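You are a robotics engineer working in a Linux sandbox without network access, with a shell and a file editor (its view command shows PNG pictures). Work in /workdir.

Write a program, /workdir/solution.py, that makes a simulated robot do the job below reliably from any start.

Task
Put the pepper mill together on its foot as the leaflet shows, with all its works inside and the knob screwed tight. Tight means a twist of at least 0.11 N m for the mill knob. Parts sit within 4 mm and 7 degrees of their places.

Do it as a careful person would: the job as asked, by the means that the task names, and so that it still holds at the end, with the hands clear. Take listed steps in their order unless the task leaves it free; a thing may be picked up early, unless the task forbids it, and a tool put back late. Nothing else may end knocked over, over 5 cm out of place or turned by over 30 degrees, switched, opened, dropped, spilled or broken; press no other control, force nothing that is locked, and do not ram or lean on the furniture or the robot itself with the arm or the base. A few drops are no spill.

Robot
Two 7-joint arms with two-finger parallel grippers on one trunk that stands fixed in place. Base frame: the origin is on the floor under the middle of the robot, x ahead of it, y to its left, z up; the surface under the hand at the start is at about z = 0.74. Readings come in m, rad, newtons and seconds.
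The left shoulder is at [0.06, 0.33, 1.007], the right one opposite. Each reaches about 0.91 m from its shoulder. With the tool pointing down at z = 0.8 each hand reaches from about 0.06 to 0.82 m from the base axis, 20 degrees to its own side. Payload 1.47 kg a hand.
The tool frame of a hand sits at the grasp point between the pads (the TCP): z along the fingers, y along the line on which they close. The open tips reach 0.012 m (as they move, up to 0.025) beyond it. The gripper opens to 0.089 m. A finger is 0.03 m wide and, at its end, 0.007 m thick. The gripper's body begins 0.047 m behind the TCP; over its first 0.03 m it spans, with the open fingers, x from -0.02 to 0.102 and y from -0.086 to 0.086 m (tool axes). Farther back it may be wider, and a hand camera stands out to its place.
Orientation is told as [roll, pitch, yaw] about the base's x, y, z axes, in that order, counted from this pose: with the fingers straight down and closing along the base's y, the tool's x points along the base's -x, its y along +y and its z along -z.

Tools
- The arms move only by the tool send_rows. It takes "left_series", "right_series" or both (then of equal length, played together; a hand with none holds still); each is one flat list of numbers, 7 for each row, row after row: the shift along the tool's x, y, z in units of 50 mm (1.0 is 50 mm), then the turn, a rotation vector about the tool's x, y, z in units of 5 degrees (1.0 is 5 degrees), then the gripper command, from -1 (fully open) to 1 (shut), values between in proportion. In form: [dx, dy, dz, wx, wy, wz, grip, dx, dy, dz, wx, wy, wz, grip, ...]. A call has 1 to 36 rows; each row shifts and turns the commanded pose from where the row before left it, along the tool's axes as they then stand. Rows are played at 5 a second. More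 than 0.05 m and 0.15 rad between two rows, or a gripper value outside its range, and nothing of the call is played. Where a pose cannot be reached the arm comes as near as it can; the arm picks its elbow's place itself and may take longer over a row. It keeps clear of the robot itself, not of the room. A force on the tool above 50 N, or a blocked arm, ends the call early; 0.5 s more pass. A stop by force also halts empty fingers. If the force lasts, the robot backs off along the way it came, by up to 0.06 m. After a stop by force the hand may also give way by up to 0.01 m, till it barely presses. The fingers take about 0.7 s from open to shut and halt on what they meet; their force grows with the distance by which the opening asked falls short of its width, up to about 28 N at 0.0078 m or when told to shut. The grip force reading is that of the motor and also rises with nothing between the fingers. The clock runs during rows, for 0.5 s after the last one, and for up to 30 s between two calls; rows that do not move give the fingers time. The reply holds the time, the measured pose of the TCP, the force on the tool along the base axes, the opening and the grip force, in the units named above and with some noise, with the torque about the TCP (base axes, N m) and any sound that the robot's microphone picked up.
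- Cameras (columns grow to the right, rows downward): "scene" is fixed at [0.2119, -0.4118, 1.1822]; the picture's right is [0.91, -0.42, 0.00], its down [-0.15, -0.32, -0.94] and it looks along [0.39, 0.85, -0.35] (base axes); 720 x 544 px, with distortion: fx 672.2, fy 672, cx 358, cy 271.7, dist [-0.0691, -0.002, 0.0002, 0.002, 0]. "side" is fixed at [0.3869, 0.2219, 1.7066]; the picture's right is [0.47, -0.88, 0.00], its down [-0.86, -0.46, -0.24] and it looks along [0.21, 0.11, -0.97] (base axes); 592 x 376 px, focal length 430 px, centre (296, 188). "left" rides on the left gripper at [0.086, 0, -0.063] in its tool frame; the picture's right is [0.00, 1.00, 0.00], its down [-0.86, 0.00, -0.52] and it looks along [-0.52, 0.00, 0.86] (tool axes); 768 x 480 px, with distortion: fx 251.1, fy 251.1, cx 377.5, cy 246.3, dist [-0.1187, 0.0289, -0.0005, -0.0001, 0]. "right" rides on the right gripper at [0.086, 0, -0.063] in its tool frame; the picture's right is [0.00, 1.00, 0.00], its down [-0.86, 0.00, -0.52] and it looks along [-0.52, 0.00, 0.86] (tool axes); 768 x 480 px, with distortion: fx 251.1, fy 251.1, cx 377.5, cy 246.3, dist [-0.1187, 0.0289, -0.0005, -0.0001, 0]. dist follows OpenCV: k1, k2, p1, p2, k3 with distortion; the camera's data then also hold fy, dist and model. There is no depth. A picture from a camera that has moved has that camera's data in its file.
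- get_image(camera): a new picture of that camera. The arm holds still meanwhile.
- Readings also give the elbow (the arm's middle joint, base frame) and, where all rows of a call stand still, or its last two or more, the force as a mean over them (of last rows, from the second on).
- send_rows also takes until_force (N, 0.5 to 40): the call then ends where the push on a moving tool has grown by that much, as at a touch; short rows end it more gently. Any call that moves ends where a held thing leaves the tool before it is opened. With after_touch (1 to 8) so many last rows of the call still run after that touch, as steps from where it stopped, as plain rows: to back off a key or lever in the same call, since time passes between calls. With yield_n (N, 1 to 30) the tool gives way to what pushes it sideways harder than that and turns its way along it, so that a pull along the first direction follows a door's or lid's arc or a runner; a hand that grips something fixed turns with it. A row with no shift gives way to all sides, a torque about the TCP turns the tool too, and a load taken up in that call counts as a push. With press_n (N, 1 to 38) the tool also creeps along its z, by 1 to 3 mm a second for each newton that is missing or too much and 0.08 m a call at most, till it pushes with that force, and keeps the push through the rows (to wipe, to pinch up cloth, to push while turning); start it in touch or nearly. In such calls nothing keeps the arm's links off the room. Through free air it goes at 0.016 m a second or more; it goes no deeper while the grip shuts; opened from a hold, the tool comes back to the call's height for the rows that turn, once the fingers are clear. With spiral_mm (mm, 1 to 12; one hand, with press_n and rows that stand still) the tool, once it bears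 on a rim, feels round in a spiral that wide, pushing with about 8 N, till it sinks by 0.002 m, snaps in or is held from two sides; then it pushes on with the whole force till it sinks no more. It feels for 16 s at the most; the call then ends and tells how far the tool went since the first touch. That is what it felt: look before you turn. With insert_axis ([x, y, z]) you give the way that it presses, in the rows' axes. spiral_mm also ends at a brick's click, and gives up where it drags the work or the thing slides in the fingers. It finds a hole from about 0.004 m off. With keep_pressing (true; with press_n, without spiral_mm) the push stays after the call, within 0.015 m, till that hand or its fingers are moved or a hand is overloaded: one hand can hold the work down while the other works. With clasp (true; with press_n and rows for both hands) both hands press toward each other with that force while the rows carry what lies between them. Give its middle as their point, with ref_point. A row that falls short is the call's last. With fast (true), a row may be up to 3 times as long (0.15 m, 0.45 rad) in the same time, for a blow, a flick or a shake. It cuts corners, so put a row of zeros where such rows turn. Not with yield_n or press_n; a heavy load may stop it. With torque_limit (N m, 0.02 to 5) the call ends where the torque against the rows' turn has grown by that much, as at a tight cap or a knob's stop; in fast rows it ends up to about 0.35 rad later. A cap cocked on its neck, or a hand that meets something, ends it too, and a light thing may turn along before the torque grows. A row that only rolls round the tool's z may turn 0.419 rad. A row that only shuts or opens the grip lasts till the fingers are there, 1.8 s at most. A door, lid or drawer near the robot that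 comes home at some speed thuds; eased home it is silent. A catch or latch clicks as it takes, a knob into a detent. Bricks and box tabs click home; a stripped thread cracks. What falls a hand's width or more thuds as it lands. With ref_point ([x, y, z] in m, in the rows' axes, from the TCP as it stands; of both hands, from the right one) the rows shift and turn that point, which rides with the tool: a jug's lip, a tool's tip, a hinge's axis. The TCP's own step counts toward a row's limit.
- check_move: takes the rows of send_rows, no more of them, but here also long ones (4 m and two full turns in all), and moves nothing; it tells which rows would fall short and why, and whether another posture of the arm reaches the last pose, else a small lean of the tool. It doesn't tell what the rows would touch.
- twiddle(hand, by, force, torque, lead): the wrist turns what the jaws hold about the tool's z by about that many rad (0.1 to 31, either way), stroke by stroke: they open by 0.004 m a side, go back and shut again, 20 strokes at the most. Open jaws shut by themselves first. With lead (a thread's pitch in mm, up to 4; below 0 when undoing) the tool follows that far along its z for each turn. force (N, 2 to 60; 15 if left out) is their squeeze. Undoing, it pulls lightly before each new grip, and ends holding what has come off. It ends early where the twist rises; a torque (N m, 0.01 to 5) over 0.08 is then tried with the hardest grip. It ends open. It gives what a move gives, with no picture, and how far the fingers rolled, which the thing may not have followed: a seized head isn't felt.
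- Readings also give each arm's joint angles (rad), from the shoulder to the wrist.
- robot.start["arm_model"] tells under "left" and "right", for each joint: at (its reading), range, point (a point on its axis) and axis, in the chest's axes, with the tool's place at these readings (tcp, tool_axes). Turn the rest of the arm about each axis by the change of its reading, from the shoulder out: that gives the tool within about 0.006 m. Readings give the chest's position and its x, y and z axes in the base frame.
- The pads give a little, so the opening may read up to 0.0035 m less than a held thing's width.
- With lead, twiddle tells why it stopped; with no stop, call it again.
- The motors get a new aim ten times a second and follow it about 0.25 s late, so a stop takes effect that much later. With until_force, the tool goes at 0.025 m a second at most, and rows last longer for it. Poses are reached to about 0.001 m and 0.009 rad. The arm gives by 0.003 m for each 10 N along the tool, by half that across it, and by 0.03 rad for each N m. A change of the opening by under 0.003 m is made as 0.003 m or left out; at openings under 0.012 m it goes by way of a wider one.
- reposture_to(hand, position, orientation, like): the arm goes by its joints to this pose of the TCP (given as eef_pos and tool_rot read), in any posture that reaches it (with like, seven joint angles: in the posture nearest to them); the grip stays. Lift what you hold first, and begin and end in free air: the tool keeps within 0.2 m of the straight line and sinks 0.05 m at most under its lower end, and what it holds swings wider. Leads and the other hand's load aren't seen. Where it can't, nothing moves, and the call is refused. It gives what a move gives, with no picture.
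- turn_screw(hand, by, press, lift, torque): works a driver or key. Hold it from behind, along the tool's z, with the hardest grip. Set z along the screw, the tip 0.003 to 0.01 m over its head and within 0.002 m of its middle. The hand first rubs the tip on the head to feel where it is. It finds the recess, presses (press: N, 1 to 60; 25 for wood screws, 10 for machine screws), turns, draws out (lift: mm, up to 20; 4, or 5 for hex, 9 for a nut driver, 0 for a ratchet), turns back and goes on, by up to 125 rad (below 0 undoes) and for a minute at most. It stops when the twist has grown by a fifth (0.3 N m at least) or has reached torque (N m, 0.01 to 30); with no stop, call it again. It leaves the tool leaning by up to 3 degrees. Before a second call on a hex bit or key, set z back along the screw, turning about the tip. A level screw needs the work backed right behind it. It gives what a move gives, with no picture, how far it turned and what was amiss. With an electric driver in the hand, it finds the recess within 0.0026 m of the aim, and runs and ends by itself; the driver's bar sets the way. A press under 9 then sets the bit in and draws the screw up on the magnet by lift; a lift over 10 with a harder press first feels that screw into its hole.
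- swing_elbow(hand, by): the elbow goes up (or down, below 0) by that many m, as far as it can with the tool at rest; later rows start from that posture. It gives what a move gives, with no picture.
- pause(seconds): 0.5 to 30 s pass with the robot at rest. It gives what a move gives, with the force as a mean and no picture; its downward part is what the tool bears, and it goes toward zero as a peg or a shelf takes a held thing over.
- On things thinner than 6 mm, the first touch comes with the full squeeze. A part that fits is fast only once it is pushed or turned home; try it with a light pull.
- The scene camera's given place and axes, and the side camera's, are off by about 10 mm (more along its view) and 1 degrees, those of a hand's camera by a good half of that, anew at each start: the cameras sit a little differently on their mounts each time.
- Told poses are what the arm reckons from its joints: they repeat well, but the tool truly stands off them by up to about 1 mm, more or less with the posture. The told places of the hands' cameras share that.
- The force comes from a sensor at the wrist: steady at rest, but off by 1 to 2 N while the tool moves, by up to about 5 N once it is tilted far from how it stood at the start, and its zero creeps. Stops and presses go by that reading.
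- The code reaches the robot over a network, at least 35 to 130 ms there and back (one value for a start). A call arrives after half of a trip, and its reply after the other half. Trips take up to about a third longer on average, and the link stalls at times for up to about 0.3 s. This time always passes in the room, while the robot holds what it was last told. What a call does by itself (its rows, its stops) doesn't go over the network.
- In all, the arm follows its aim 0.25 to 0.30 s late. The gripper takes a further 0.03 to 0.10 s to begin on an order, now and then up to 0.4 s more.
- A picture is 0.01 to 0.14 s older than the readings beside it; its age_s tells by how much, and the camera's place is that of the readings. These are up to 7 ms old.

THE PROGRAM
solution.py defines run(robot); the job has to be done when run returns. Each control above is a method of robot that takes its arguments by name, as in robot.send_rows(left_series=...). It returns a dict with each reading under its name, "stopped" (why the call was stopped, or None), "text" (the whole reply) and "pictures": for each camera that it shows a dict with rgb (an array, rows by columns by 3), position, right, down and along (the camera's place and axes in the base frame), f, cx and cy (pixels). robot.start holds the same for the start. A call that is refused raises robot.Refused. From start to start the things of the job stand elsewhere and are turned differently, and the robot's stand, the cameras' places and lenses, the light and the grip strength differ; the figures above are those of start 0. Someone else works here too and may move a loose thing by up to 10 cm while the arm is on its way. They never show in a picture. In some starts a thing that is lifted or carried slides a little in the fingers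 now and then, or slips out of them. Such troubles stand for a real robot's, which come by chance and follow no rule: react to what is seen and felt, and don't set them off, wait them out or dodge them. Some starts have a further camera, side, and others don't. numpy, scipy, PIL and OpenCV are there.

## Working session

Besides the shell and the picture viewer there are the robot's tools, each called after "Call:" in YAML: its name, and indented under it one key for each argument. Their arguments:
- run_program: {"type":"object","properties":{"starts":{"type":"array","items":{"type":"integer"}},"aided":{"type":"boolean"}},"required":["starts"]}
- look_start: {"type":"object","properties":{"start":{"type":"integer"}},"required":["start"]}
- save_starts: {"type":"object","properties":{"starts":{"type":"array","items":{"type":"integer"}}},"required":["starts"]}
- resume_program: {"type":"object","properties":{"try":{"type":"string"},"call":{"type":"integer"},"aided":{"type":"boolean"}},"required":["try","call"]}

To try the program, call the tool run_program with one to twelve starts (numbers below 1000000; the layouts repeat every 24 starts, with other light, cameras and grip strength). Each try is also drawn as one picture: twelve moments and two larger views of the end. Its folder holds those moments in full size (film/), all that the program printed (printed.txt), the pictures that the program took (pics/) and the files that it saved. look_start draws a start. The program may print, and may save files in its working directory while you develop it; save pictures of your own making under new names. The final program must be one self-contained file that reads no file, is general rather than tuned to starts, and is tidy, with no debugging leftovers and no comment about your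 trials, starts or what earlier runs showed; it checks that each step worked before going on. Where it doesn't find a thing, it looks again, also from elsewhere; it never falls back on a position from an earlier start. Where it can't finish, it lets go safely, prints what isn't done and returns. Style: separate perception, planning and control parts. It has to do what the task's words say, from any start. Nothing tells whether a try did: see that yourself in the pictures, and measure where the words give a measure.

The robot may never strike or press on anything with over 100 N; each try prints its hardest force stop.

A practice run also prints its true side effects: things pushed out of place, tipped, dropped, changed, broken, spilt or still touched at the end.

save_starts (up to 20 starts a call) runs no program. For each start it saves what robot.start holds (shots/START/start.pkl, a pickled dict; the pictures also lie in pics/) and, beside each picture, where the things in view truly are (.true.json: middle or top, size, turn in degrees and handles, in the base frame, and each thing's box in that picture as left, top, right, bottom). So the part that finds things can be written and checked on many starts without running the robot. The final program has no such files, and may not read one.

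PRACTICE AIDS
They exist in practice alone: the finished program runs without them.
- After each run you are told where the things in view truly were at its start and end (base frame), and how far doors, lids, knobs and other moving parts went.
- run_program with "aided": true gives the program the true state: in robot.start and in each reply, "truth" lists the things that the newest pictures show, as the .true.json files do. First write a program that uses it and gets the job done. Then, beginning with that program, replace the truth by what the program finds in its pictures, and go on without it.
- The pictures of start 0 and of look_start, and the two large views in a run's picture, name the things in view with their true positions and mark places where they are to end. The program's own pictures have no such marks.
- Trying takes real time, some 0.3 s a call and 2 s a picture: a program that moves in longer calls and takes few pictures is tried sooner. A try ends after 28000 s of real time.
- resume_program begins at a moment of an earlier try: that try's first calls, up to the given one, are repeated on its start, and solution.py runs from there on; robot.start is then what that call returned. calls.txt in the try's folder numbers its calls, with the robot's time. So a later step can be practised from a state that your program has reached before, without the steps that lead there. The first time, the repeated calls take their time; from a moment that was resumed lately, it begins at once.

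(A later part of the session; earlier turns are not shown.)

Call:
run_program:
  starts: [412,413,414,415,416,417,418,419,420,421,422,423]
  aided: false

```text
start 412: the program ran to its end; ended at 846 s after 279 calls; force stops 0; side effects: none; picture: runs/049_start412/film.png
truly, at the start (base frame, m): mill foot middle [0.618, 0.497, 0.827], turned -178.0 degrees; ring burr middle [0.74, 0.188, 0.749], turned 148.0 degrees; mill spring middle [0.737, 0.138, 0.748], turned 58.0 degrees; shaft guide middle [0.692, 0.469, 0.744], turned -172.0 degrees; maple band middle [0.532, 0.278, 0.746], turned -72.0 degrees; mill barrel middle [0.582, -0.014, 0.775], turned -71.0 degrees; mill collar middle [0.627, 0.225, 0.748], turned 69.0 degrees; drive disc middle [0.627, 0.128, 0.744], turned 7.0 degrees; mill head middle [0.522, 0.574, 0.759], turned -23.0 degrees; brass spacer middle [0.732, 0.073, 0.744], turned -107.0 degrees; mill knob middle [0.722, 0.348, 0.75], turned -171.0 degrees; cork collar middle [0.58, -0.118, 0.744], turned -90.0 degrees; clamp knob middle [0.555, -0.21, 0.749], turned -90.0 degrees; clamp knob middle [0.555, -0.276, 0.749], turned -90.0 degrees; rim pad middle [0.73, -0.128, 0.744], turned -90.0 degrees; tea light holder middle [0.61, 0.667, 0.749], turned -90.0 degrees
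truly, at the end (base frame, m): mill foot middle [0.546, 0.202, 0.827], turned -107.0 degrees; ring burr middle [0.545, 0.202, 0.769], turned 87.0 degrees; mill spring middle [0.546, 0.203, 0.782], turned 0.0 degrees; shaft guide middle [0.546, 0.202, 0.794], turned 104.0 degrees; maple band middle [0.546, 0.202, 0.776], turned -59.0 degrees; mill barrel middle [0.546, 0.203, 0.817], turned -69.0 degrees; mill collar middle [0.547, 0.203, 0.854], turned 46.0 degrees; drive disc middle [0.546, 0.202, 0.866], turned -16.0 degrees; mill head middle [0.546, 0.202, 0.881], turned -73.0 degrees; brass spacer middle [0.545, 0.202, 0.904], turned -169.0 degrees; mill knob middle [0.546, 0.202, 0.918], turned -133.0 degrees; pepper mill leaflet middle [0.882, 0.292, 0.887], turned -90.0 degrees; small tenoned bowl middle [0.595, -0.731, 0.77], turned -90.0 degrees; cork collar middle [0.58, -0.118, 0.744], turned -90.0 degrees
truly, parts that move: gift box inner wall turns from 90 (shut) to 0 (open) degrees: 0 at the start, 0 to 0 on the way, 0 at the end; gift box wall top turns from 90 (shut) to 0 (open) degrees: -0 at the start, -0 to -0 on the way, -0 at the end; gift box left front ear turns from 90 (shut) to 0 (open) degrees: -0 at the start, -0 to -0 on the way, -0 at the end

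start 413: the program ran to its end; ended at 1105 s after 386 calls; force stops 0; side effects: none; picture: runs/049_start413/film.png
truly, at the start (base frame, m): mill foot middle [0.582, 0.415, 0.827], turned -51.0 degrees; ring burr middle [0.59, 0.242, 0.749], turned -9.0 degrees; mill spring middle [0.625, 0.015, 0.748], turned -149.0 degrees; shaft guide middle [0.684, 0.268, 0.744], turned 131.0 degrees; maple band middle [0.703, 0.525, 0.746], turned 139.0 degrees; mill barrel middle [0.635, 0.124, 0.775], turned 21.0 degrees; mill collar middle [0.712, 0.417, 0.748], turned 109.0 degrees; drive disc middle [0.526, 0.161, 0.744], turned 148.0 degrees; mill head middle [0.57, 0.507, 0.759], turned -173.0 degrees; brass spacer middle [0.611, 0.328, 0.744], turned -176.0 degrees; mill knob middle [0.797, 0.501, 0.75], turned 159.0 degrees; tea light holder middle [0.61, 0.717, 0.749], turned -90.0 degrees; cork collar middle [0.58, -0.068, 0.744], turned -90.0 degrees
truly, at the end (base frame, m): mill foot middle [0.526, 0.261, 0.827], turned -107.0 degrees; ring burr middle [0.527, 0.261, 0.769], turned -67.0 degrees; mill spring middle [0.526, 0.261, 0.782], turned -91.0 degrees; shaft guide middle [0.527, 0.261, 0.794], turned 70.0 degrees; maple band middle [0.526, 0.261, 0.776], turned 43.0 degrees; mill barrel middle [0.526, 0.262, 0.817], turned 17.0 degrees; mill collar middle [0.527, 0.262, 0.854], turned 28.0 degrees; drive disc middle [0.526, 0.261, 0.866], turned 123.0 degrees; mill head middle [0.526, 0.261, 0.881], turned -137.0 degrees; brass spacer middle [0.526, 0.261, 0.904], turned 169.0 degrees; mill knob middle [0.526, 0.261, 0.917], turned 24.0 degrees; pepper mill leaflet middle [0.864, 0.242, 0.887], turned -84.0 degrees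; small tenoned bowl middle [0.595, -0.681, 0.77], turned -90.0 degrees; cork collar middle [0.58, -0.068, 0.744], turned -90.0 degrees
truly, parts that move: gift box inner wall turns from 90 (shut) to 0 (open) degrees: 0 at the start, 0 to 0 on the way, 0 at the end; gift box wall top turns from 90 (shut) to 0 (open) degrees: -0 at the start, -0 to -0 on the way, -0 at the end; gift box left front ear turns from 90 (shut) to 0 (open) degrees: -0 at the start, -0 to -0 on the way, -0 at the end
Setback: what the left hand held has slipped out of it.

start 414: the program ran to its end; ended at 872 s after 280 calls; force stops 0; side effects: none; picture: runs/049_start414/film.png
truly, at the start (base frame, m): mill foot middle [0.616, 0.294, 0.827], turned -177.0 degrees; ring burr middle [0.56, 0.211, 0.749], turned -128.0 degrees; mill spring middle [0.687, 0.064, 0.748], turned 73.0 degrees; shaft guide middle [0.722, 0.306, 0.744], turned -143.0 degrees; maple band middle [0.668, 0.435, 0.746], turned 95.0 degrees; mill barrel middle [0.535, 0.096, 0.775], turned -70.0 degrees; mill collar middle [0.512, 0.384, 0.748], turned -56.0 degrees; drive disc middle [0.71, 0.133, 0.744], turned -78.0 degrees; mill head middle [0.711, 0.52, 0.759], turned 3.0 degrees; brass spacer middle [0.717, 0.216, 0.744], turned 4.0 degrees; mill knob middle [0.686, 0.371, 0.75], turned 162.0 degrees; cork collar middle [0.58, -0.118, 0.744], turned -90.0 degrees; clamp knob middle [0.555, -0.21, 0.749], turned -90.0 degrees; rim pad middle [0.73, -0.128, 0.744], turned -90.0 degrees; clamp knob middle [0.555, -0.276, 0.749], turned -90.0 degrees; tea light holder middle [0.61, 0.667, 0.749], turned -90.0 degrees
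truly, at the end (base frame, m): mill foot middle [0.535, 0.268, 0.827], turned 154.0 degrees; ring burr middle [0.536, 0.267, 0.769], turned -130.0 degrees; mill spring middle [0.535, 0.267, 0.782], turned 140.0 degrees; shaft guide middle [0.536, 0.268, 0.794], turned -107.0 degrees; maple band middle [0.535, 0.267, 0.776], turned 110.0 degrees; mill barrel middle [0.535, 0.267, 0.817], turned -100.0 degrees; mill collar middle [0.536, 0.267, 0.854], turned -49.0 degrees; drive disc middle [0.535, 0.267, 0.866], turned -148.0 degrees; mill head middle [0.535, 0.268, 0.881], turned -100.0 degrees; brass spacer middle [0.535, 0.267, 0.904], turned -13.0 degrees; mill knob middle [0.535, 0.268, 0.918], turned -12.0 degrees; pepper mill leaflet middle [0.883, 0.254, 0.887], turned -90.0 degrees; small tenoned bowl middle [0.595, -0.731, 0.77], turned -90.0 degrees
truly, parts that move: gift box inner wall turns from 90 (shut) to 0 (open) degrees: 0 at the start, 0 to 0 on the way, 0 at the end; gift box wall top turns from 90 (shut) to 0 (open) degrees: -0 at the start, -0 to -0 on the way, -0 at the end; gift box front wall turns from 90 (shut) to 0 (open) degrees: -0 at the start, -0 to -0 on the way, -0 at the end

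start 415: the program ran to its end; ended at 882 s after 287 calls; force stops 0; side effects: none; picture: runs/049_start415/film.png
truly, at the start (base frame, m): mill foot middle [0.619, 0.124, 0.827], turned 137.0 degrees; ring burr middle [0.633, 0.209, 0.749], turned -82.0 degrees; mill spring middle [0.7, 0.036, 0.748], turned -117.0 degrees; shaft guide middle [0.64, 0.312, 0.744], turned 98.0 degrees; maple band middle [0.54, 0.35, 0.746], turned 124.0 degrees; mill barrel middle [0.578, -0.008, 0.775], turned 55.0 degrees; mill collar middle [0.721, 0.285, 0.748], turned -169.0 degrees; drive disc middle [0.759, 0.401, 0.744], turned 59.0 degrees; mill head middle [0.683, 0.461, 0.759], turned 155.0 degrees; brass spacer middle [0.615, 0.359, 0.744], turned -86.0 degrees; mill knob middle [0.542, 0.11, 0.75], turned 77.0 degrees; cork collar middle [0.58, -0.118, 0.744], turned -90.0 degrees; tea light holder middle [0.61, 0.667, 0.749], turned -90.0 degrees; clamp knob middle [0.555, -0.21, 0.749], turned -90.0 degrees; tea light holder middle [0.72, 0.667, 0.749], turned -90.0 degrees; pepper mill leaflet middle [0.876, 0.285, 0.887], turned -89.0 degrees
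truly, at the end (base frame, m): mill foot middle [0.527, 0.238, 0.827], turned 70.0 degrees; ring burr middle [0.527, 0.238, 0.769], turned -131.0 degrees; mill spring middle [0.528, 0.238, 0.782], turned 169.0 degrees; shaft guide middle [0.527, 0.239, 0.794], turned 25.0 degrees; maple band middle [0.528, 0.237, 0.776], turned 105.0 degrees; mill barrel middle [0.527, 0.239, 0.817], turned 50.0 degrees; mill collar middle [0.527, 0.239, 0.854], turned 137.0 degrees; drive disc middle [0.528, 0.237, 0.866], turned 58.0 degrees; mill head middle [0.527, 0.238, 0.881], turned 88.0 degrees; brass spacer middle [0.527, 0.238, 0.904], turned -125.0 degrees; mill knob middle [0.527, 0.238, 0.918], turned -87.0 degrees; pepper mill leaflet middle [0.876, 0.285, 0.887], turned -89.0 degrees; small tenoned bowl middle [0.595, -0.731, 0.77], turned -90.0 degrees; cork collar middle [0.58, -0.118, 0.744], turned -90.0 degrees
truly, parts that move: gift box inner wall turns from 90 (shut) to 0 (open) degrees: 0 at the start, 0 to 0 on the way, 0 at the end; gift box wall top turns from 90 (shut) to 0 (open) degrees: -0 at the start, -0 to -0 on the way, -0 at the end

start 416: the program ran to its end; ended at 976 s after 328 calls; force stops 0; side effects: none; picture: runs/049_start416/film.png
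truly, at the start (base frame, m): mill foot middle [0.691, 0.228, 0.827], turned 77.0 degrees; ring burr middle [0.657, 0.143, 0.749], turned -95.0 degrees; mill spring middle [0.558, 0.021, 0.748], turned 140.0 degrees; shaft guide middle [0.771, 0.299, 0.744], turned -34.0 degrees; maple band middle [0.642, 0.419, 0.746], turned 90.0 degrees; mill barrel middle [0.699, 0.346, 0.775], turned -87.0 degrees; mill collar middle [0.545, 0.571, 0.748], turned -36.0 degrees; drive disc middle [0.567, 0.376, 0.744], turned -132.0 degrees; mill head middle [0.724, 0.567, 0.759], turned -123.0 degrees; brass spacer middle [0.753, 0.44, 0.744], turned 91.0 degrees; mill knob middle [0.771, 0.208, 0.75], turned 145.0 degrees; cork collar middle [0.58, -0.118, 0.744], turned -90.0 degrees; clamp knob middle [0.555, -0.21, 0.749], turned -90.0 degrees; rim pad middle [0.73, -0.128, 0.744], turned -90.0 degrees; clamp knob middle [0.555, -0.276, 0.749], turned -90.0 degrees; tea light holder middle [0.61, 0.667, 0.749], turned -90.0 degrees
truly, at the end (base frame, m): mill foot middle [0.528, 0.269, 0.827], turned 115.0 degrees; ring burr middle [0.528, 0.269, 0.769], turned -59.0 degrees; mill spring middle [0.529, 0.268, 0.782], turned 148.0 degrees; shaft guide middle [0.528, 0.27, 0.794], turned 35.0 degrees; maple band middle [0.528, 0.268, 0.776], turned 55.0 degrees; mill barrel middle [0.528, 0.27, 0.817], turned -93.0 degrees; mill collar middle [0.528, 0.27, 0.854], turned 11.0 degrees; drive disc middle [0.528, 0.269, 0.866], turned -152.0 degrees; mill head middle [0.528, 0.269, 0.881], turned -89.0 degrees; brass spacer middle [0.528, 0.269, 0.904], turned -3.0 degrees; mill knob middle [0.528, 0.269, 0.918], turned 137.0 degrees; pepper mill leaflet middle [0.875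, 0.274, 0.887], turned -88.0 degrees; small tenoned bowl middle [0.595, -0.731, 0.77], turned -90.0 degrees
truly, parts that move: gift box inner wall turns from 90 (shut) to 0 (open) degrees: 0 at the start, 0 to 0 on the way, 0 at the end; gift box wall top turns from 90 (shut) to 0 (open) degrees: -0 at the start, -0 to -0 on the way, -0 at the end; gift box left front ear turns from 90 (shut) to 0 (open) degrees: -0 at the start, -0 to -0 on the way, -0 at the end; gift box right front ear turns from 90 (shut) to 0 (open) degrees: -0 at the start, -0 to -0 on the way, -0 at the end
Setback: the collar is not where it was.

start 417: the program ran to its end; ended at 1063 s after 351 calls; force stops 0; side effects: none; picture: runs/049_start417/film.png
truly, at the start (base frame, m): mill foot middle [0.684, 0.124, 0.827], turned 162.0 degrees; ring burr middle [0.741, 0.285, 0.749], turned -121.0 degrees; mill spring middle [0.555, 0.1, 0.748], turned -174.0 degrees; shaft guide middle [0.746, 0.198, 0.744], turned -68.0 degrees; maple band middle [0.609, 0.589, 0.746], turned 180.0 degrees; mill barrel middle [0.659, 0.213, 0.775], turned -60.0 degrees; mill collar middle [0.751, 0.357, 0.748], turned 93.0 degrees; drive disc middle [0.694, 0.045, 0.744], turned -101.0 degrees; mill head middle [0.65, 0.426, 0.759], turned -100.0 degrees; brass spacer middle [0.832, 0.046, 0.744], turned 7.0 degrees; mill knob middle [0.534, 0.303, 0.75], turned 70.0 degrees; cork collar middle [0.58, -0.118, 0.744], turned -90.0 degrees; clamp knob middle [0.555, -0.21, 0.749], turned -90.0 degrees; clamp knob middle [0.555, -0.276, 0.749], turned -90.0 degrees; rim pad middle [0.73, -0.128, 0.744], turned -90.0 degrees
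truly, at the end (base frame, m): mill foot middle [0.528, 0.239, 0.827], turned -157.0 degrees; ring burr middle [0.528, 0.239, 0.769], turned -174.0 degrees; mill spring middle [0.528, 0.239, 0.782], turned 170.0 degrees; shaft guide middle [0.527, 0.239, 0.794], turned -63.0 degrees; maple band middle [0.528, 0.239, 0.776], turned -145.0 degrees; mill barrel middle [0.527, 0.239, 0.817], turned -38.0 degrees; mill collar middle [0.527, 0.239, 0.854], turned 142.0 degrees; drive disc middle [0.528, 0.24, 0.866], turned -88.0 degrees; mill head middle [0.527, 0.239, 0.881], turned -137.0 degrees; brass spacer middle [0.528, 0.239, 0.904], turned 95.0 degrees; mill knob middle [0.528, 0.239, 0.918], turned 50.0 degrees; pepper mill leaflet middle [0.883, 0.292, 0.887], turned -90.0 degrees; small tenoned bowl middle [0.595, -0.731, 0.77], turned -90.0 degrees; cork collar middle [0.58, -0.118, 0.744], turned -90.0 degrees
truly, parts that move: gift box inner wall turns from 90 (shut) to 0 (open) degrees: 0 at the start, 0 to 0 on the way, 0 at the end; gift box wall top turns from 90 (shut) to 0 (open) degrees: -0 at the start, -0 to -0 on the way, -0 at the end; gift box left front ear turns from 90 (shut) to 0 (open) degrees: -0 at the start, -0 to -0 on the way, -0 at the end
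Setback: the ring burr is not where it was.

start 418: the program ran to its end; ended at 1075 s after 387 calls; force stops 0; side effects: none; picture: runs/049_start418/film.png
truly, at the start (base frame, m): mill foot middle [0.698, 0.112, 0.827], turned -112.0 degrees; ring burr middle [0.736, 0.396, 0.749], turned -109.0 degrees; mill spring middle [0.657, 0.323, 0.748], turned 42.0 degrees; shaft guide middle [0.72, 0.334, 0.744], turned -97.0 degrees; maple band middle [0.556, 0.547, 0.746], turned 158.0 degrees; mill barrel middle [0.528, 0.123, 0.775], turned 100.0 degrees; mill collar middle [0.681, 0.559, 0.748], turned -82.0 degrees; drive disc middle [0.687, 0.222, 0.744], turned 9.0 degrees; mill head middle [0.606, 0.438, 0.759], turned -144.0 degrees; brass spacer middle [0.618, -0.031, 0.744], turned -142.0 degrees; mill knob middle [0.737, 0.039, 0.75], turned 5.0 degrees; clamp knob middle [0.555, -0.276, 0.749], turned -90.0 degrees; clamp knob middle [0.555, -0.21, 0.749], turned -90.0 degrees; small tenoned bowl middle [0.595, -0.731, 0.77], turned -90.0 degrees; clamp ring middle [0.715, -0.323, 0.746], turned -90.0 degrees
truly, at the end (base frame, m): mill foot middle [0.535, 0.265, 0.827], turned -87.0 degrees; ring burr middle [0.535, 0.265, 0.769], turned -81.0 degrees; mill spring middle [0.535, 0.266, 0.782], turned 68.0 degrees; shaft guide middle [0.535, 0.265, 0.794], turned 180.0 degrees; maple band middle [0.535, 0.264, 0.776], turned 143.0 degrees; mill barrel middle [0.535, 0.265, 0.817], turned 146.0 degrees; mill collar middle [0.535, 0.266, 0.854], turned -135.0 degrees; drive disc middle [0.534, 0.265, 0.866], turned -22.0 degrees; mill head middle [0.535, 0.265, 0.881], turned -171.0 degrees; brass spacer middle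 [0.534, 0.265, 0.904], turned 101.0 degrees; mill knob middle [0.535, 0.265, 0.918], turned -55.0 degrees; pepper mill leaflet middle [0.887, 0.286, 0.887], turned -91.0 degrees; small tenoned bowl middle [0.595, -0.731, 0.77], turned -90.0 degrees
truly, parts that move: gift box inner wall turns from 90 (shut) to 0 (open) degrees: 0 at the start, 0 to 0 on the way, 0 at the end; gift box wall top turns from 90 (shut) to 0 (open) degrees: -0 at the start, -0 to -0 on the way, -0 at the end; gift box left front ear turns from 90 (shut) to 0 (open) degrees: -0 at the start, -0 to -0 on the way, -0 at the end; gift box front wall turns from 90 (shut) to 0 (open) degrees: -0 at the start, -0 to -0 on the way, -0 at the end
Setback: what the left hand held has slipped out of it.
Setback: what the left hand held has slipped out of it.

start 419: the program ran to its end; ended at 941 s after 313 calls; force stops 0; side effects: none; picture: runs/049_start419/film.png
truly, at the start (base frame, m): mill foot middle [0.524, 0.301, 0.827], turned -38.0 degrees; ring burr middle [0.513, 0.425, 0.749], turned -122.0 degrees; mill spring middle [0.597, 0.009, 0.748], turned -179.0 degrees; shaft guide middle [0.738, 0.299, 0.744], turned 168.0 degrees; maple band middle [0.58, 0.558, 0.746], turned 29.0 degrees; mill barrel middle [0.666, 0.308, 0.775], turned 0.0 degrees; mill collar middle [0.696, 0.1, 0.748], turned -73.0 degrees; drive disc middle [0.605, 0.201, 0.744], turned -110.0 degrees; mill head middle [0.648, 0.451, 0.759], turned 79.0 degrees; brass spacer middle [0.745, 0.248, 0.744], turned 70.0 degrees; mill knob middle [0.755, 0.474, 0.75], turned -171.0 degrees; cork collar middle [0.58, -0.118, 0.744], turned -90.0 degrees; clamp knob middle [0.555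, -0.21, 0.749], turned -90.0 degrees; rim pad middle [0.73, -0.128, 0.744], turned -90.0 degrees; tea light holder middle [0.61, 0.667, 0.749], turned -90.0 degrees; clamp knob middle [0.555, -0.276, 0.749], turned -90.0 degrees
truly, at the end (base frame, m): mill foot middle [0.533, 0.273, 0.827], turned -44.0 degrees; ring burr middle [0.533, 0.273, 0.769], turned -172.0 degrees; shaft guide middle [0.534, 0.274, 0.794], turned 161.0 degrees; maple band middle [0.534, 0.273, 0.776], turned -45.0 degrees; mill barrel middle [0.534, 0.275, 0.817], turned 13.0 degrees; mill collar middle [0.534, 0.275, 0.854], turned -143.0 degrees; drive disc middle [0.533, 0.274, 0.866], turned -157.0 degrees; mill head middle [0.533, 0.274, 0.881], turned 57.0 degrees; brass spacer middle [0.533, 0.274, 0.904], turned 37.0 degrees; mill knob middle [0.533, 0.273, 0.918], turned -92.0 degrees; pepper mill leaflet middle [0.863, 0.207, 0.887], turned -91.0 degrees; small tenoned bowl middle [0.595, -0.731, 0.77], turned -90.0 degrees
truly, parts that move: gift box inner wall turns from 90 (shut) to 0 (open) degrees: 0 at the start, 0 to 0 on the way, 0 at the end; gift box wall top turns from 90 (shut) to 0 (open) degrees: -0 at the start, -0 to -0 on the way, -0 at the end; gift box left front ear turns from 90 (shut) to 0 (open) degrees: -0 at the start, -0 to -0 on the way, -0 at the end

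start 420: the program ran to its end; ended at 958 s after 317 calls; force stops 0; side effects: none; picture: runs/049_start420/film.png
truly, at the start (base frame, m): mill foot middle [0.737, 0.138, 0.827], turned 23.0 degrees; ring burr middle [0.769, 0.269, 0.749], turned -133.0 degrees; mill spring middle [0.663, 0.222, 0.748], turned 154.0 degrees; shaft guide middle [0.714, -0.024, 0.744], turned 60.0 degrees; maple band middle [0.547, 0.226, 0.746], turned 180.0 degrees; mill barrel middle [0.537, 0.003, 0.775], turned -116.0 degrees; mill collar middle [0.749, 0.37, 0.748], turned -52.0 degrees; drive disc middle [0.631, 0.404, 0.744], turned 122.0 degrees; mill head middle [0.632, 0.497, 0.759], turned -75.0 degrees; brass spacer middle [0.665, 0.293, 0.744], turned -92.0 degrees; mill knob middle [0.548, 0.461, 0.75], turned -166.0 degrees; cork collar middle [0.58, -0.118, 0.744], turned -90.0 degrees; clamp knob middle [0.555, -0.21, 0.749], turned -90.0 degrees; tea light holder middle [0.61, 0.667, 0.749], turned -90.0 degrees; clamp knob middle [0.555, -0.276, 0.749], turned -90.0 degrees; rim pad middle [0.73, -0.128, 0.744], turned -90.0 degrees
truly, at the end (base frame, m): mill foot middle [0.527, 0.142, 0.827], turned 40.0 degrees; ring burr middle [0.527, 0.141, 0.769], turned -137.0 degrees; mill spring middle [0.527, 0.141, 0.782], turned 94.0 degrees; shaft guide middle [0.527, 0.142, 0.794], turned -15.0 degrees; maple band middle [0.527, 0.141, 0.776], turned 141.0 degrees; mill barrel middle [0.527, 0.143, 0.817], turned -82.0 degrees; mill collar middle [0.527, 0.143, 0.854], turned -106.0 degrees; drive disc middle [0.527, 0.141, 0.866], turned 88.0 degrees; mill head middle [0.527, 0.141, 0.881], turned -137.0 degrees; brass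 spacer middle [0.527, 0.141, 0.904], turned -137.0 degrees; mill knob middle [0.527, 0.142, 0.918], turned 120.0 degrees; cork collar middle [0.58, -0.118, 0.744], turned -90.0 degrees; pepper mill leaflet middle [0.878, 0.285, 0.887], turned -91.0 degrees; small tenoned bowl middle [0.595, -0.731, 0.77], turned -90.0 degrees; rim pad middle [0.73, -0.128, 0.744], turned -90.0 degrees; clamp knob middle [0.555, -0.21, 0.749], turned -90.0 degrees
truly, parts that move: gift box inner wall turns from 90 (shut) to 0 (open) degrees: 0 at the start, 0 to 0 on the way, 0 at the end; gift box wall top turns from 90 (shut) to 0 (open) degrees: -0 at the start, -0 to -0 on the way, -0 at the end; gift box front wall turns from 90 (shut) to 0 (open) degrees: -0 at the start, -0 to -0 on the way, -0 at the end
Setback: the head is not where it was.

start 421: the program ran to its end; ended at 996 s after 323 calls; force stops 0; side effects: none; picture: runs/049_start421/film.png
truly, at the start (base frame, m): mill foot middle [0.682, 0.501, 0.827], turned -30.0 degrees; ring burr middle [0.544, 0.036, 0.749], turned 146.0 degrees; mill spring middle [0.664, 0.291, 0.748], turned -23.0 degrees; shaft guide middle [0.574, 0.491, 0.744], turned 95.0 degrees; maple band middle [0.549, 0.565, 0.746], turned 52.0 degrees; mill barrel middle [0.677, 0.089, 0.775], turned -138.0 degrees; mill collar middle [0.563, 0.154, 0.748], turned -14.0 degrees; drive disc middle [0.58, 0.24, 0.744], turned -22.0 degrees; mill head middle [0.688, 0.22, 0.759], turned 16.0 degrees; brass spacer middle [0.811, -0.012, 0.744], turned -137.0 degrees; mill knob middle [0.677, 0.393, 0.75], turned -177.0 degrees; cork collar middle [0.58, -0.118, 0.744], turned -90.0 degrees; clamp knob middle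 [0.555, -0.21, 0.749], turned -90.0 degrees; rim pad middle [0.73, -0.128, 0.744], turned -90.0 degrees
truly, at the end (base frame, m): mill foot middle [0.527, 0.285, 0.827], turned 18.0 degrees; ring burr middle [0.527, 0.284, 0.769], turned 150.0 degrees; mill spring middle [0.527, 0.285, 0.782], turned -65.0 degrees; shaft guide middle [0.527, 0.285, 0.794], turned 40.0 degrees; maple band middle [0.527, 0.284, 0.776], turned -3.0 degrees; mill barrel middle [0.527, 0.285, 0.817], turned -145.0 degrees; mill collar middle [0.527, 0.285, 0.854], turned -2.0 degrees; drive disc middle [0.526, 0.285, 0.866], turned -17.0 degrees; mill head middle [0.526, 0.285, 0.881], turned 10.0 degrees; brass spacer middle [0.527, 0.285, 0.904], turned -40.0 degrees; mill knob middle [0.527, 0.285, 0.918], turned 144.0 degrees; pepper mill leaflet middle [0.82, 0.355, 0.887], turned -85.0 degrees; small tenoned bowl middle [0.595, -0.731, 0.77], turned -90.0 degrees
truly, parts that move: gift box inner wall turns from 90 (shut) to 0 (open) degrees: 0 at the start, 0 to 0 on the way, 0 at the end; gift box wall top turns from 90 (shut) to 0 (open) degrees: -0 at the start, -0 to -0 on the way, -0 at the end; gift box left front ear turns from 90 (shut) to 0 (open) degrees: -0 at the start, -0 to -0 on the way, -0 at the end

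start 422: the program ran to its end; ended at 1018 s after 339 calls; force stops 0; side effects: none; picture: runs/049_start422/film.png
truly, at the start (base frame, m): mill foot middle [0.615, 0.088, 0.827], turned -44.0 degrees; ring burr middle [0.517, 0.49, 0.749], turned 127.0 degrees; mill spring middle [0.748, 0.375, 0.748], turned 35.0 degrees; shaft guide middle [0.716, 0.191, 0.744], turned 121.0 degrees; maple band middle [0.602, 0.436, 0.746], turned 60.0 degrees; mill barrel middle [0.543, -0.023, 0.775], turned 97.0 degrees; mill collar middle [0.715, 0.267, 0.748], turned -111.0 degrees; drive disc middle [0.73, 0.084, 0.744], turned -171.0 degrees; mill head middle [0.552, 0.226, 0.759], turned -71.0 degrees; brass spacer middle [0.591, 0.316, 0.744], turned -90.0 degrees; mill knob middle [0.678, 0.508, 0.75], turned -6.0 degrees; cork collar middle [0.58, -0.118, 0.744], turned -90.0 degrees; clamp knob middle [0.555, -0.21, 0.749], turned -90.0 degrees; rim pad middle [0.73, -0.128, 0.744], turned -90.0 degrees; clamp knob middle [0.555, -0.276, 0.749], turned -90.0 degrees; tea light holder middle [0.61, 0.667, 0.749], turned -90.0 degrees
truly, at the end (base frame, m): mill foot middle [0.524, 0.237, 0.827], turned -9.0 degrees; ring burr middle [0.524, 0.237, 0.769], turned 59.0 degrees; mill spring middle [0.524, 0.237, 0.782], turned -57.0 degrees; shaft guide middle [0.524, 0.238, 0.794], turned 72.0 degrees; maple band middle [0.524, 0.237, 0.776], turned -1.0 degrees; mill barrel middle [0.524, 0.238, 0.817], turned 109.0 degrees; mill collar middle [0.524, 0.239, 0.854], turned -145.0 degrees; drive disc middle [0.523, 0.237, 0.866], turned -111.0 degrees; mill head middle [0.524, 0.238, 0.881], turned -59.0 degrees; brass spacer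 middle [0.524, 0.237, 0.904], turned -78.0 degrees; mill knob middle [0.524, 0.237, 0.918], turned -41.0 degrees; pepper mill leaflet middle [0.852, 0.277, 0.887], turned -94.0 degrees; small tenoned bowl middle [0.595, -0.731, 0.77], turned -90.0 degrees; cork collar middle [0.58, -0.118, 0.744], turned -90.0 degrees
truly, parts that move: gift box inner wall turns from 90 (shut) to 0 (open) degrees: 0 at the start, 0 to 0 on the way, 0 at the end; gift box wall top turns from 90 (shut) to 0 (open) degrees: -0 at the start, -0 to -0 on the way, -0 at the end; gift box left front ear turns from 90 (shut) to 0 (open) degrees: -0 at the start, -0 to -0 on the way, -0 at the end; gift box front wall turns from 90 (shut) to 0 (open) degrees: -0 at the start, -0 to -0 on the way, -0 at the end; gift box right front ear turns from 90 (shut) to 0 (open) degrees: -0 at the start, -0 to -0 on the way, -0 at the end
Setback: the barrel is not where it was.

start 423: the program ran to its end; ended at 1098 s after 397 calls; force stops 0; side effects: none; picture: runs/049_start423/film.png
truly, at the start (base frame, m): mill foot middle [0.752, 0.231, 0.827], turned -83.0 degrees; ring burr middle [0.531, 0.288, 0.749], turned -13.0 degrees; mill spring middle [0.515, 0.029, 0.748], turned -137.0 degrees; shaft guide middle [0.676, 0.287, 0.744], turned 119.0 degrees; maple band middle [0.62, 0.508, 0.746], turned 52.0 degrees; mill barrel middle [0.729, 0.094, 0.775], turned 126.0 degrees; mill collar middle [0.557, 0.372, 0.748], turned 27.0 degrees; drive disc middle [0.583, 0.193, 0.744], turned 164.0 degrees; mill head middle [0.749, 0.528, 0.759], turned -71.0 degrees; brass spacer middle [0.641, 0.201, 0.744], turned -45.0 degrees; mill knob middle [0.629, 0.385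, 0.75], turned -40.0 degrees; cork collar middle [0.58, -0.118, 0.744], turned -90.0 degrees; clamp knob middle [0.555, -0.21, 0.749], turned -90.0 degrees; clamp knob middle [0.555, -0.276, 0.749], turned -90.0 degrees
truly, at the end (base frame, m): mill foot middle [0.534, 0.147, 0.827], turned -41.0 degrees; ring burr middle [0.534, 0.147, 0.769], turned 22.0 degrees; mill spring middle [0.534, 0.147, 0.782], turned -135.0 degrees; shaft guide middle [0.535, 0.147, 0.794], turned 53.0 degrees; maple band middle [0.534, 0.147, 0.776], turned -58.0 degrees; mill barrel middle [0.534, 0.146, 0.817], turned 76.0 degrees; mill collar middle [0.534, 0.146, 0.854], turned -7.0 degrees; drive disc middle [0.534, 0.147, 0.866], turned 139.0 degrees; mill head middle [0.534, 0.147, 0.881], turned 153.0 degrees; brass spacer middle [0.534, 0.147, 0.904], turned -36.0 degrees; mill knob middle [0.534, 0.147, 0.918], turned -112.0 degrees; cork collar middle [0.58, -0.118, 0.744], turned -90.0 degrees; pepper mill leaflet middle [0.877, 0.273, 0.887], turned -87.0 degrees; small tenoned bowl middle [0.595, -0.731, 0.77], turned -90.0 degrees; rim pad middle [0.73, -0.128, 0.744], turned -90.0 degrees; clamp knob middle [0.555, -0.21, 0.749], turned -90.0 degrees
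truly, parts that move: gift box inner wall turns from 90 (shut) to 0 (open) degrees: 0 at the start, 0 to 0 on the way, 0 at the end; gift box wall top turns from 90 (shut) to 0 (open) degrees: -0 at the start, -0 to -0 on the way, -0 at the end; gift box front wall turns from 90 (shut) to 0 (open) degrees: -0 at the start, -0 to -0 on the way, -0 at the end; gift box right front ear turns from 90 (shut) to 0 (open) degrees: -0 at the start, -0 to -0 on the way, -0 at the end
Setback: what the left hand held has slipped out of it.
Setback: what the left hand held has slipped out of it.
Setback: what the left hand held has slipped out of it.
```

View /workdir/runs/048_start404/film.png

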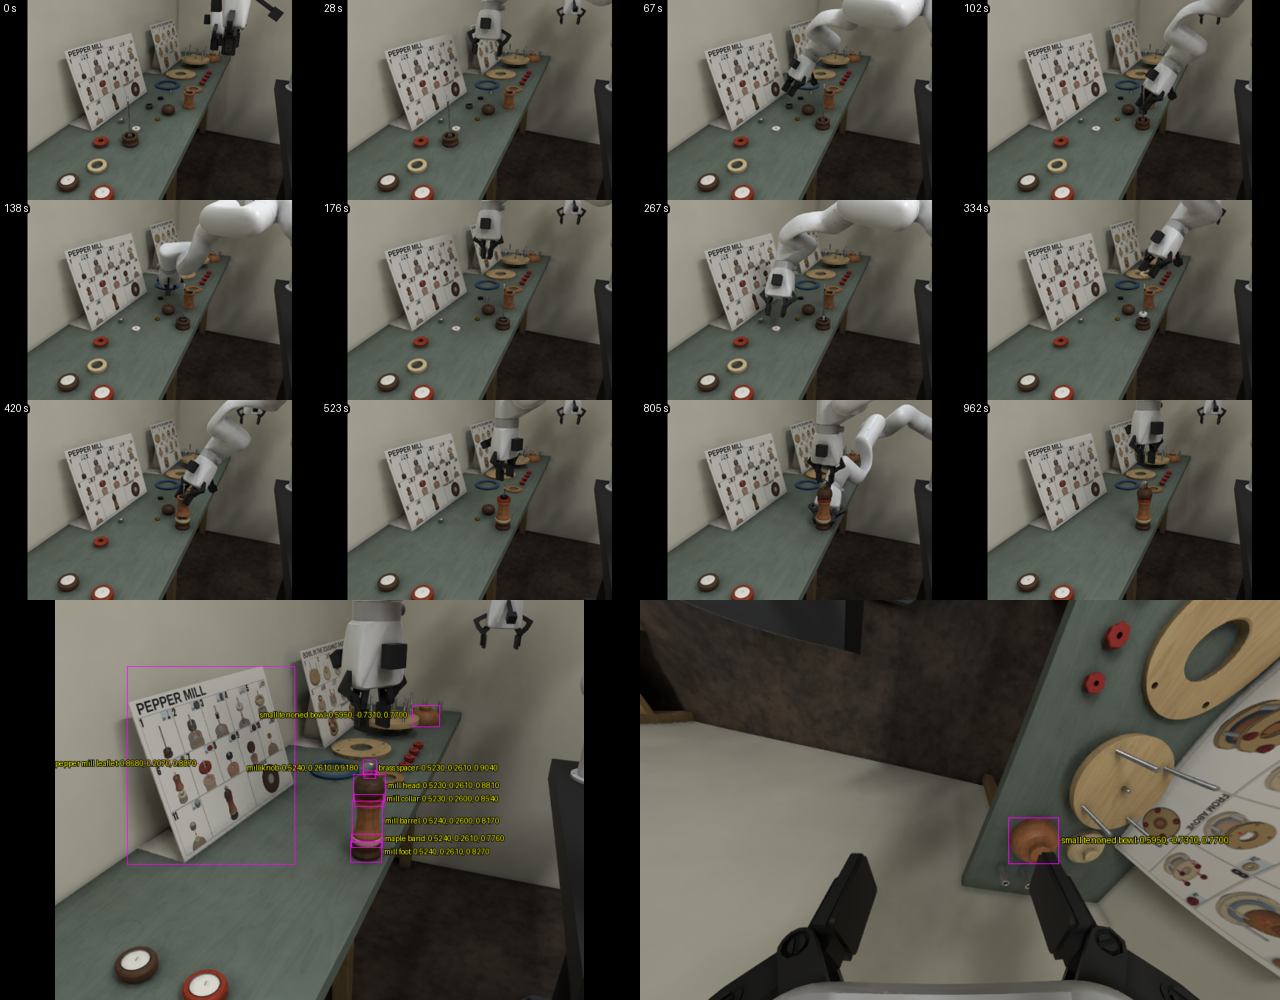

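View /workdir/runs/049_start423/film.png

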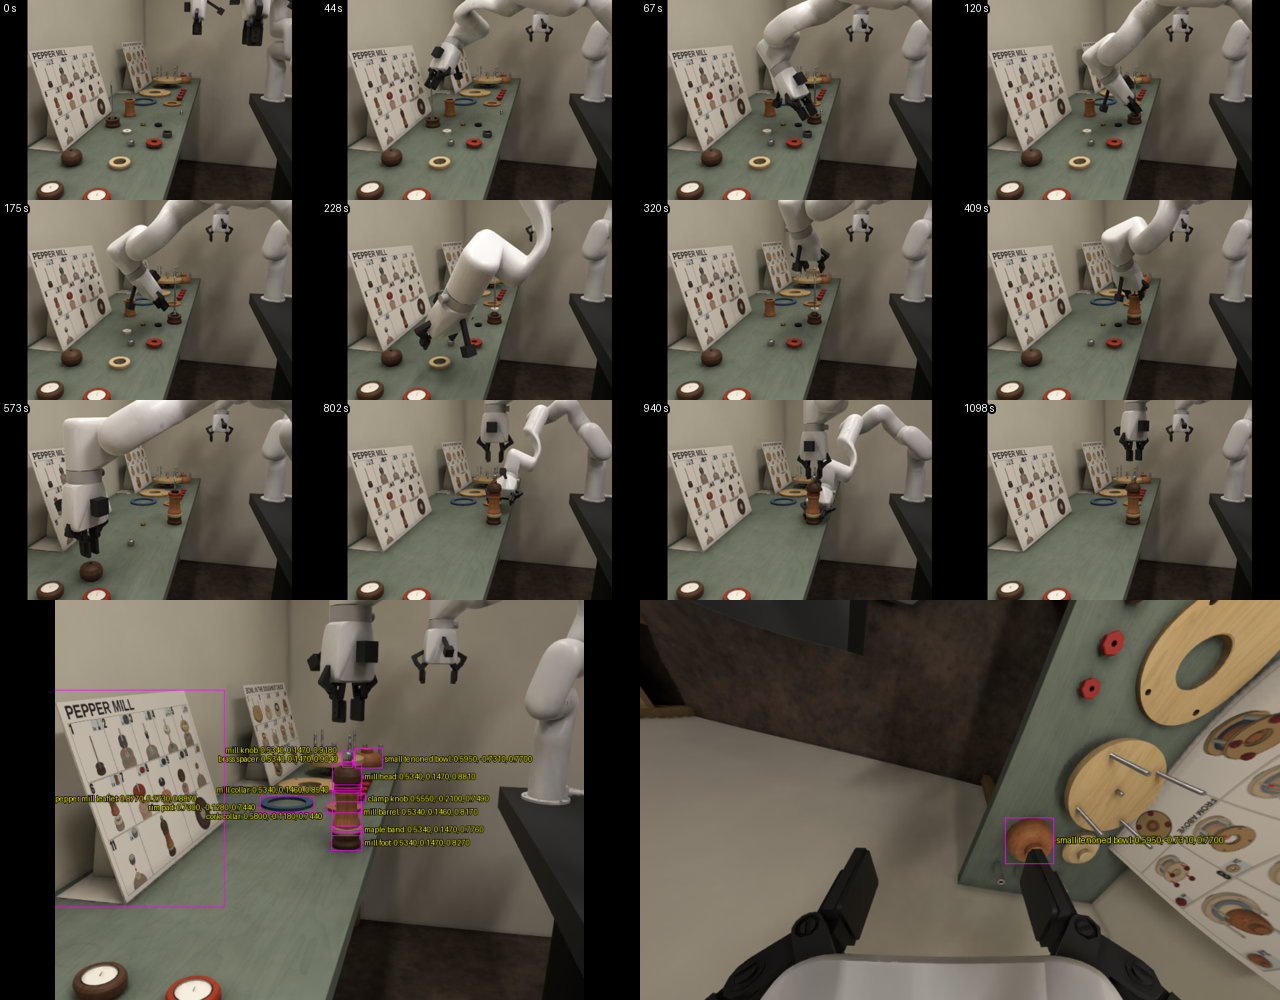

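```bash
cd /workdir && md5sum solution.py /tmp/sol_final4.py runs/049_start423/solution.py runs/048_start400/solution.py; cat runs/04[89]*/printed.txt | sort | uniq -c; echo "tries with slips: $(grep -l 'slipped out' runs/04[89]*/printed.txt | wc -l)"; echo "tries with a part not where it was: $(grep -l 'not where' runs/04[89]*/printed.txt | wc -l)"
```

```text
6488701f6456b3d1782d5caf6ff629a8  solution.py
6488701f6456b3d1782d5caf6ff629a8  /tmp/sol_final4.py
6488701f6456b3d1782d5caf6ff629a8  runs/049_start423/solution.py
6488701f6456b3d1782d5caf6ff629a8  runs/048_start400/solution.py
      1 Setback: the barrel is not where it was.
      2 Setback: the collar is not where it was.
      1 Setback: the head is not where it was.
      2 Setback: the ring burr is not where it was.
      1 Setback: what is between the fingers is not as wide as the spring.
      9 Setback: what the left hand held has slipped out of it.
tries with slips: 6
tries with a part not where it was: 6
```

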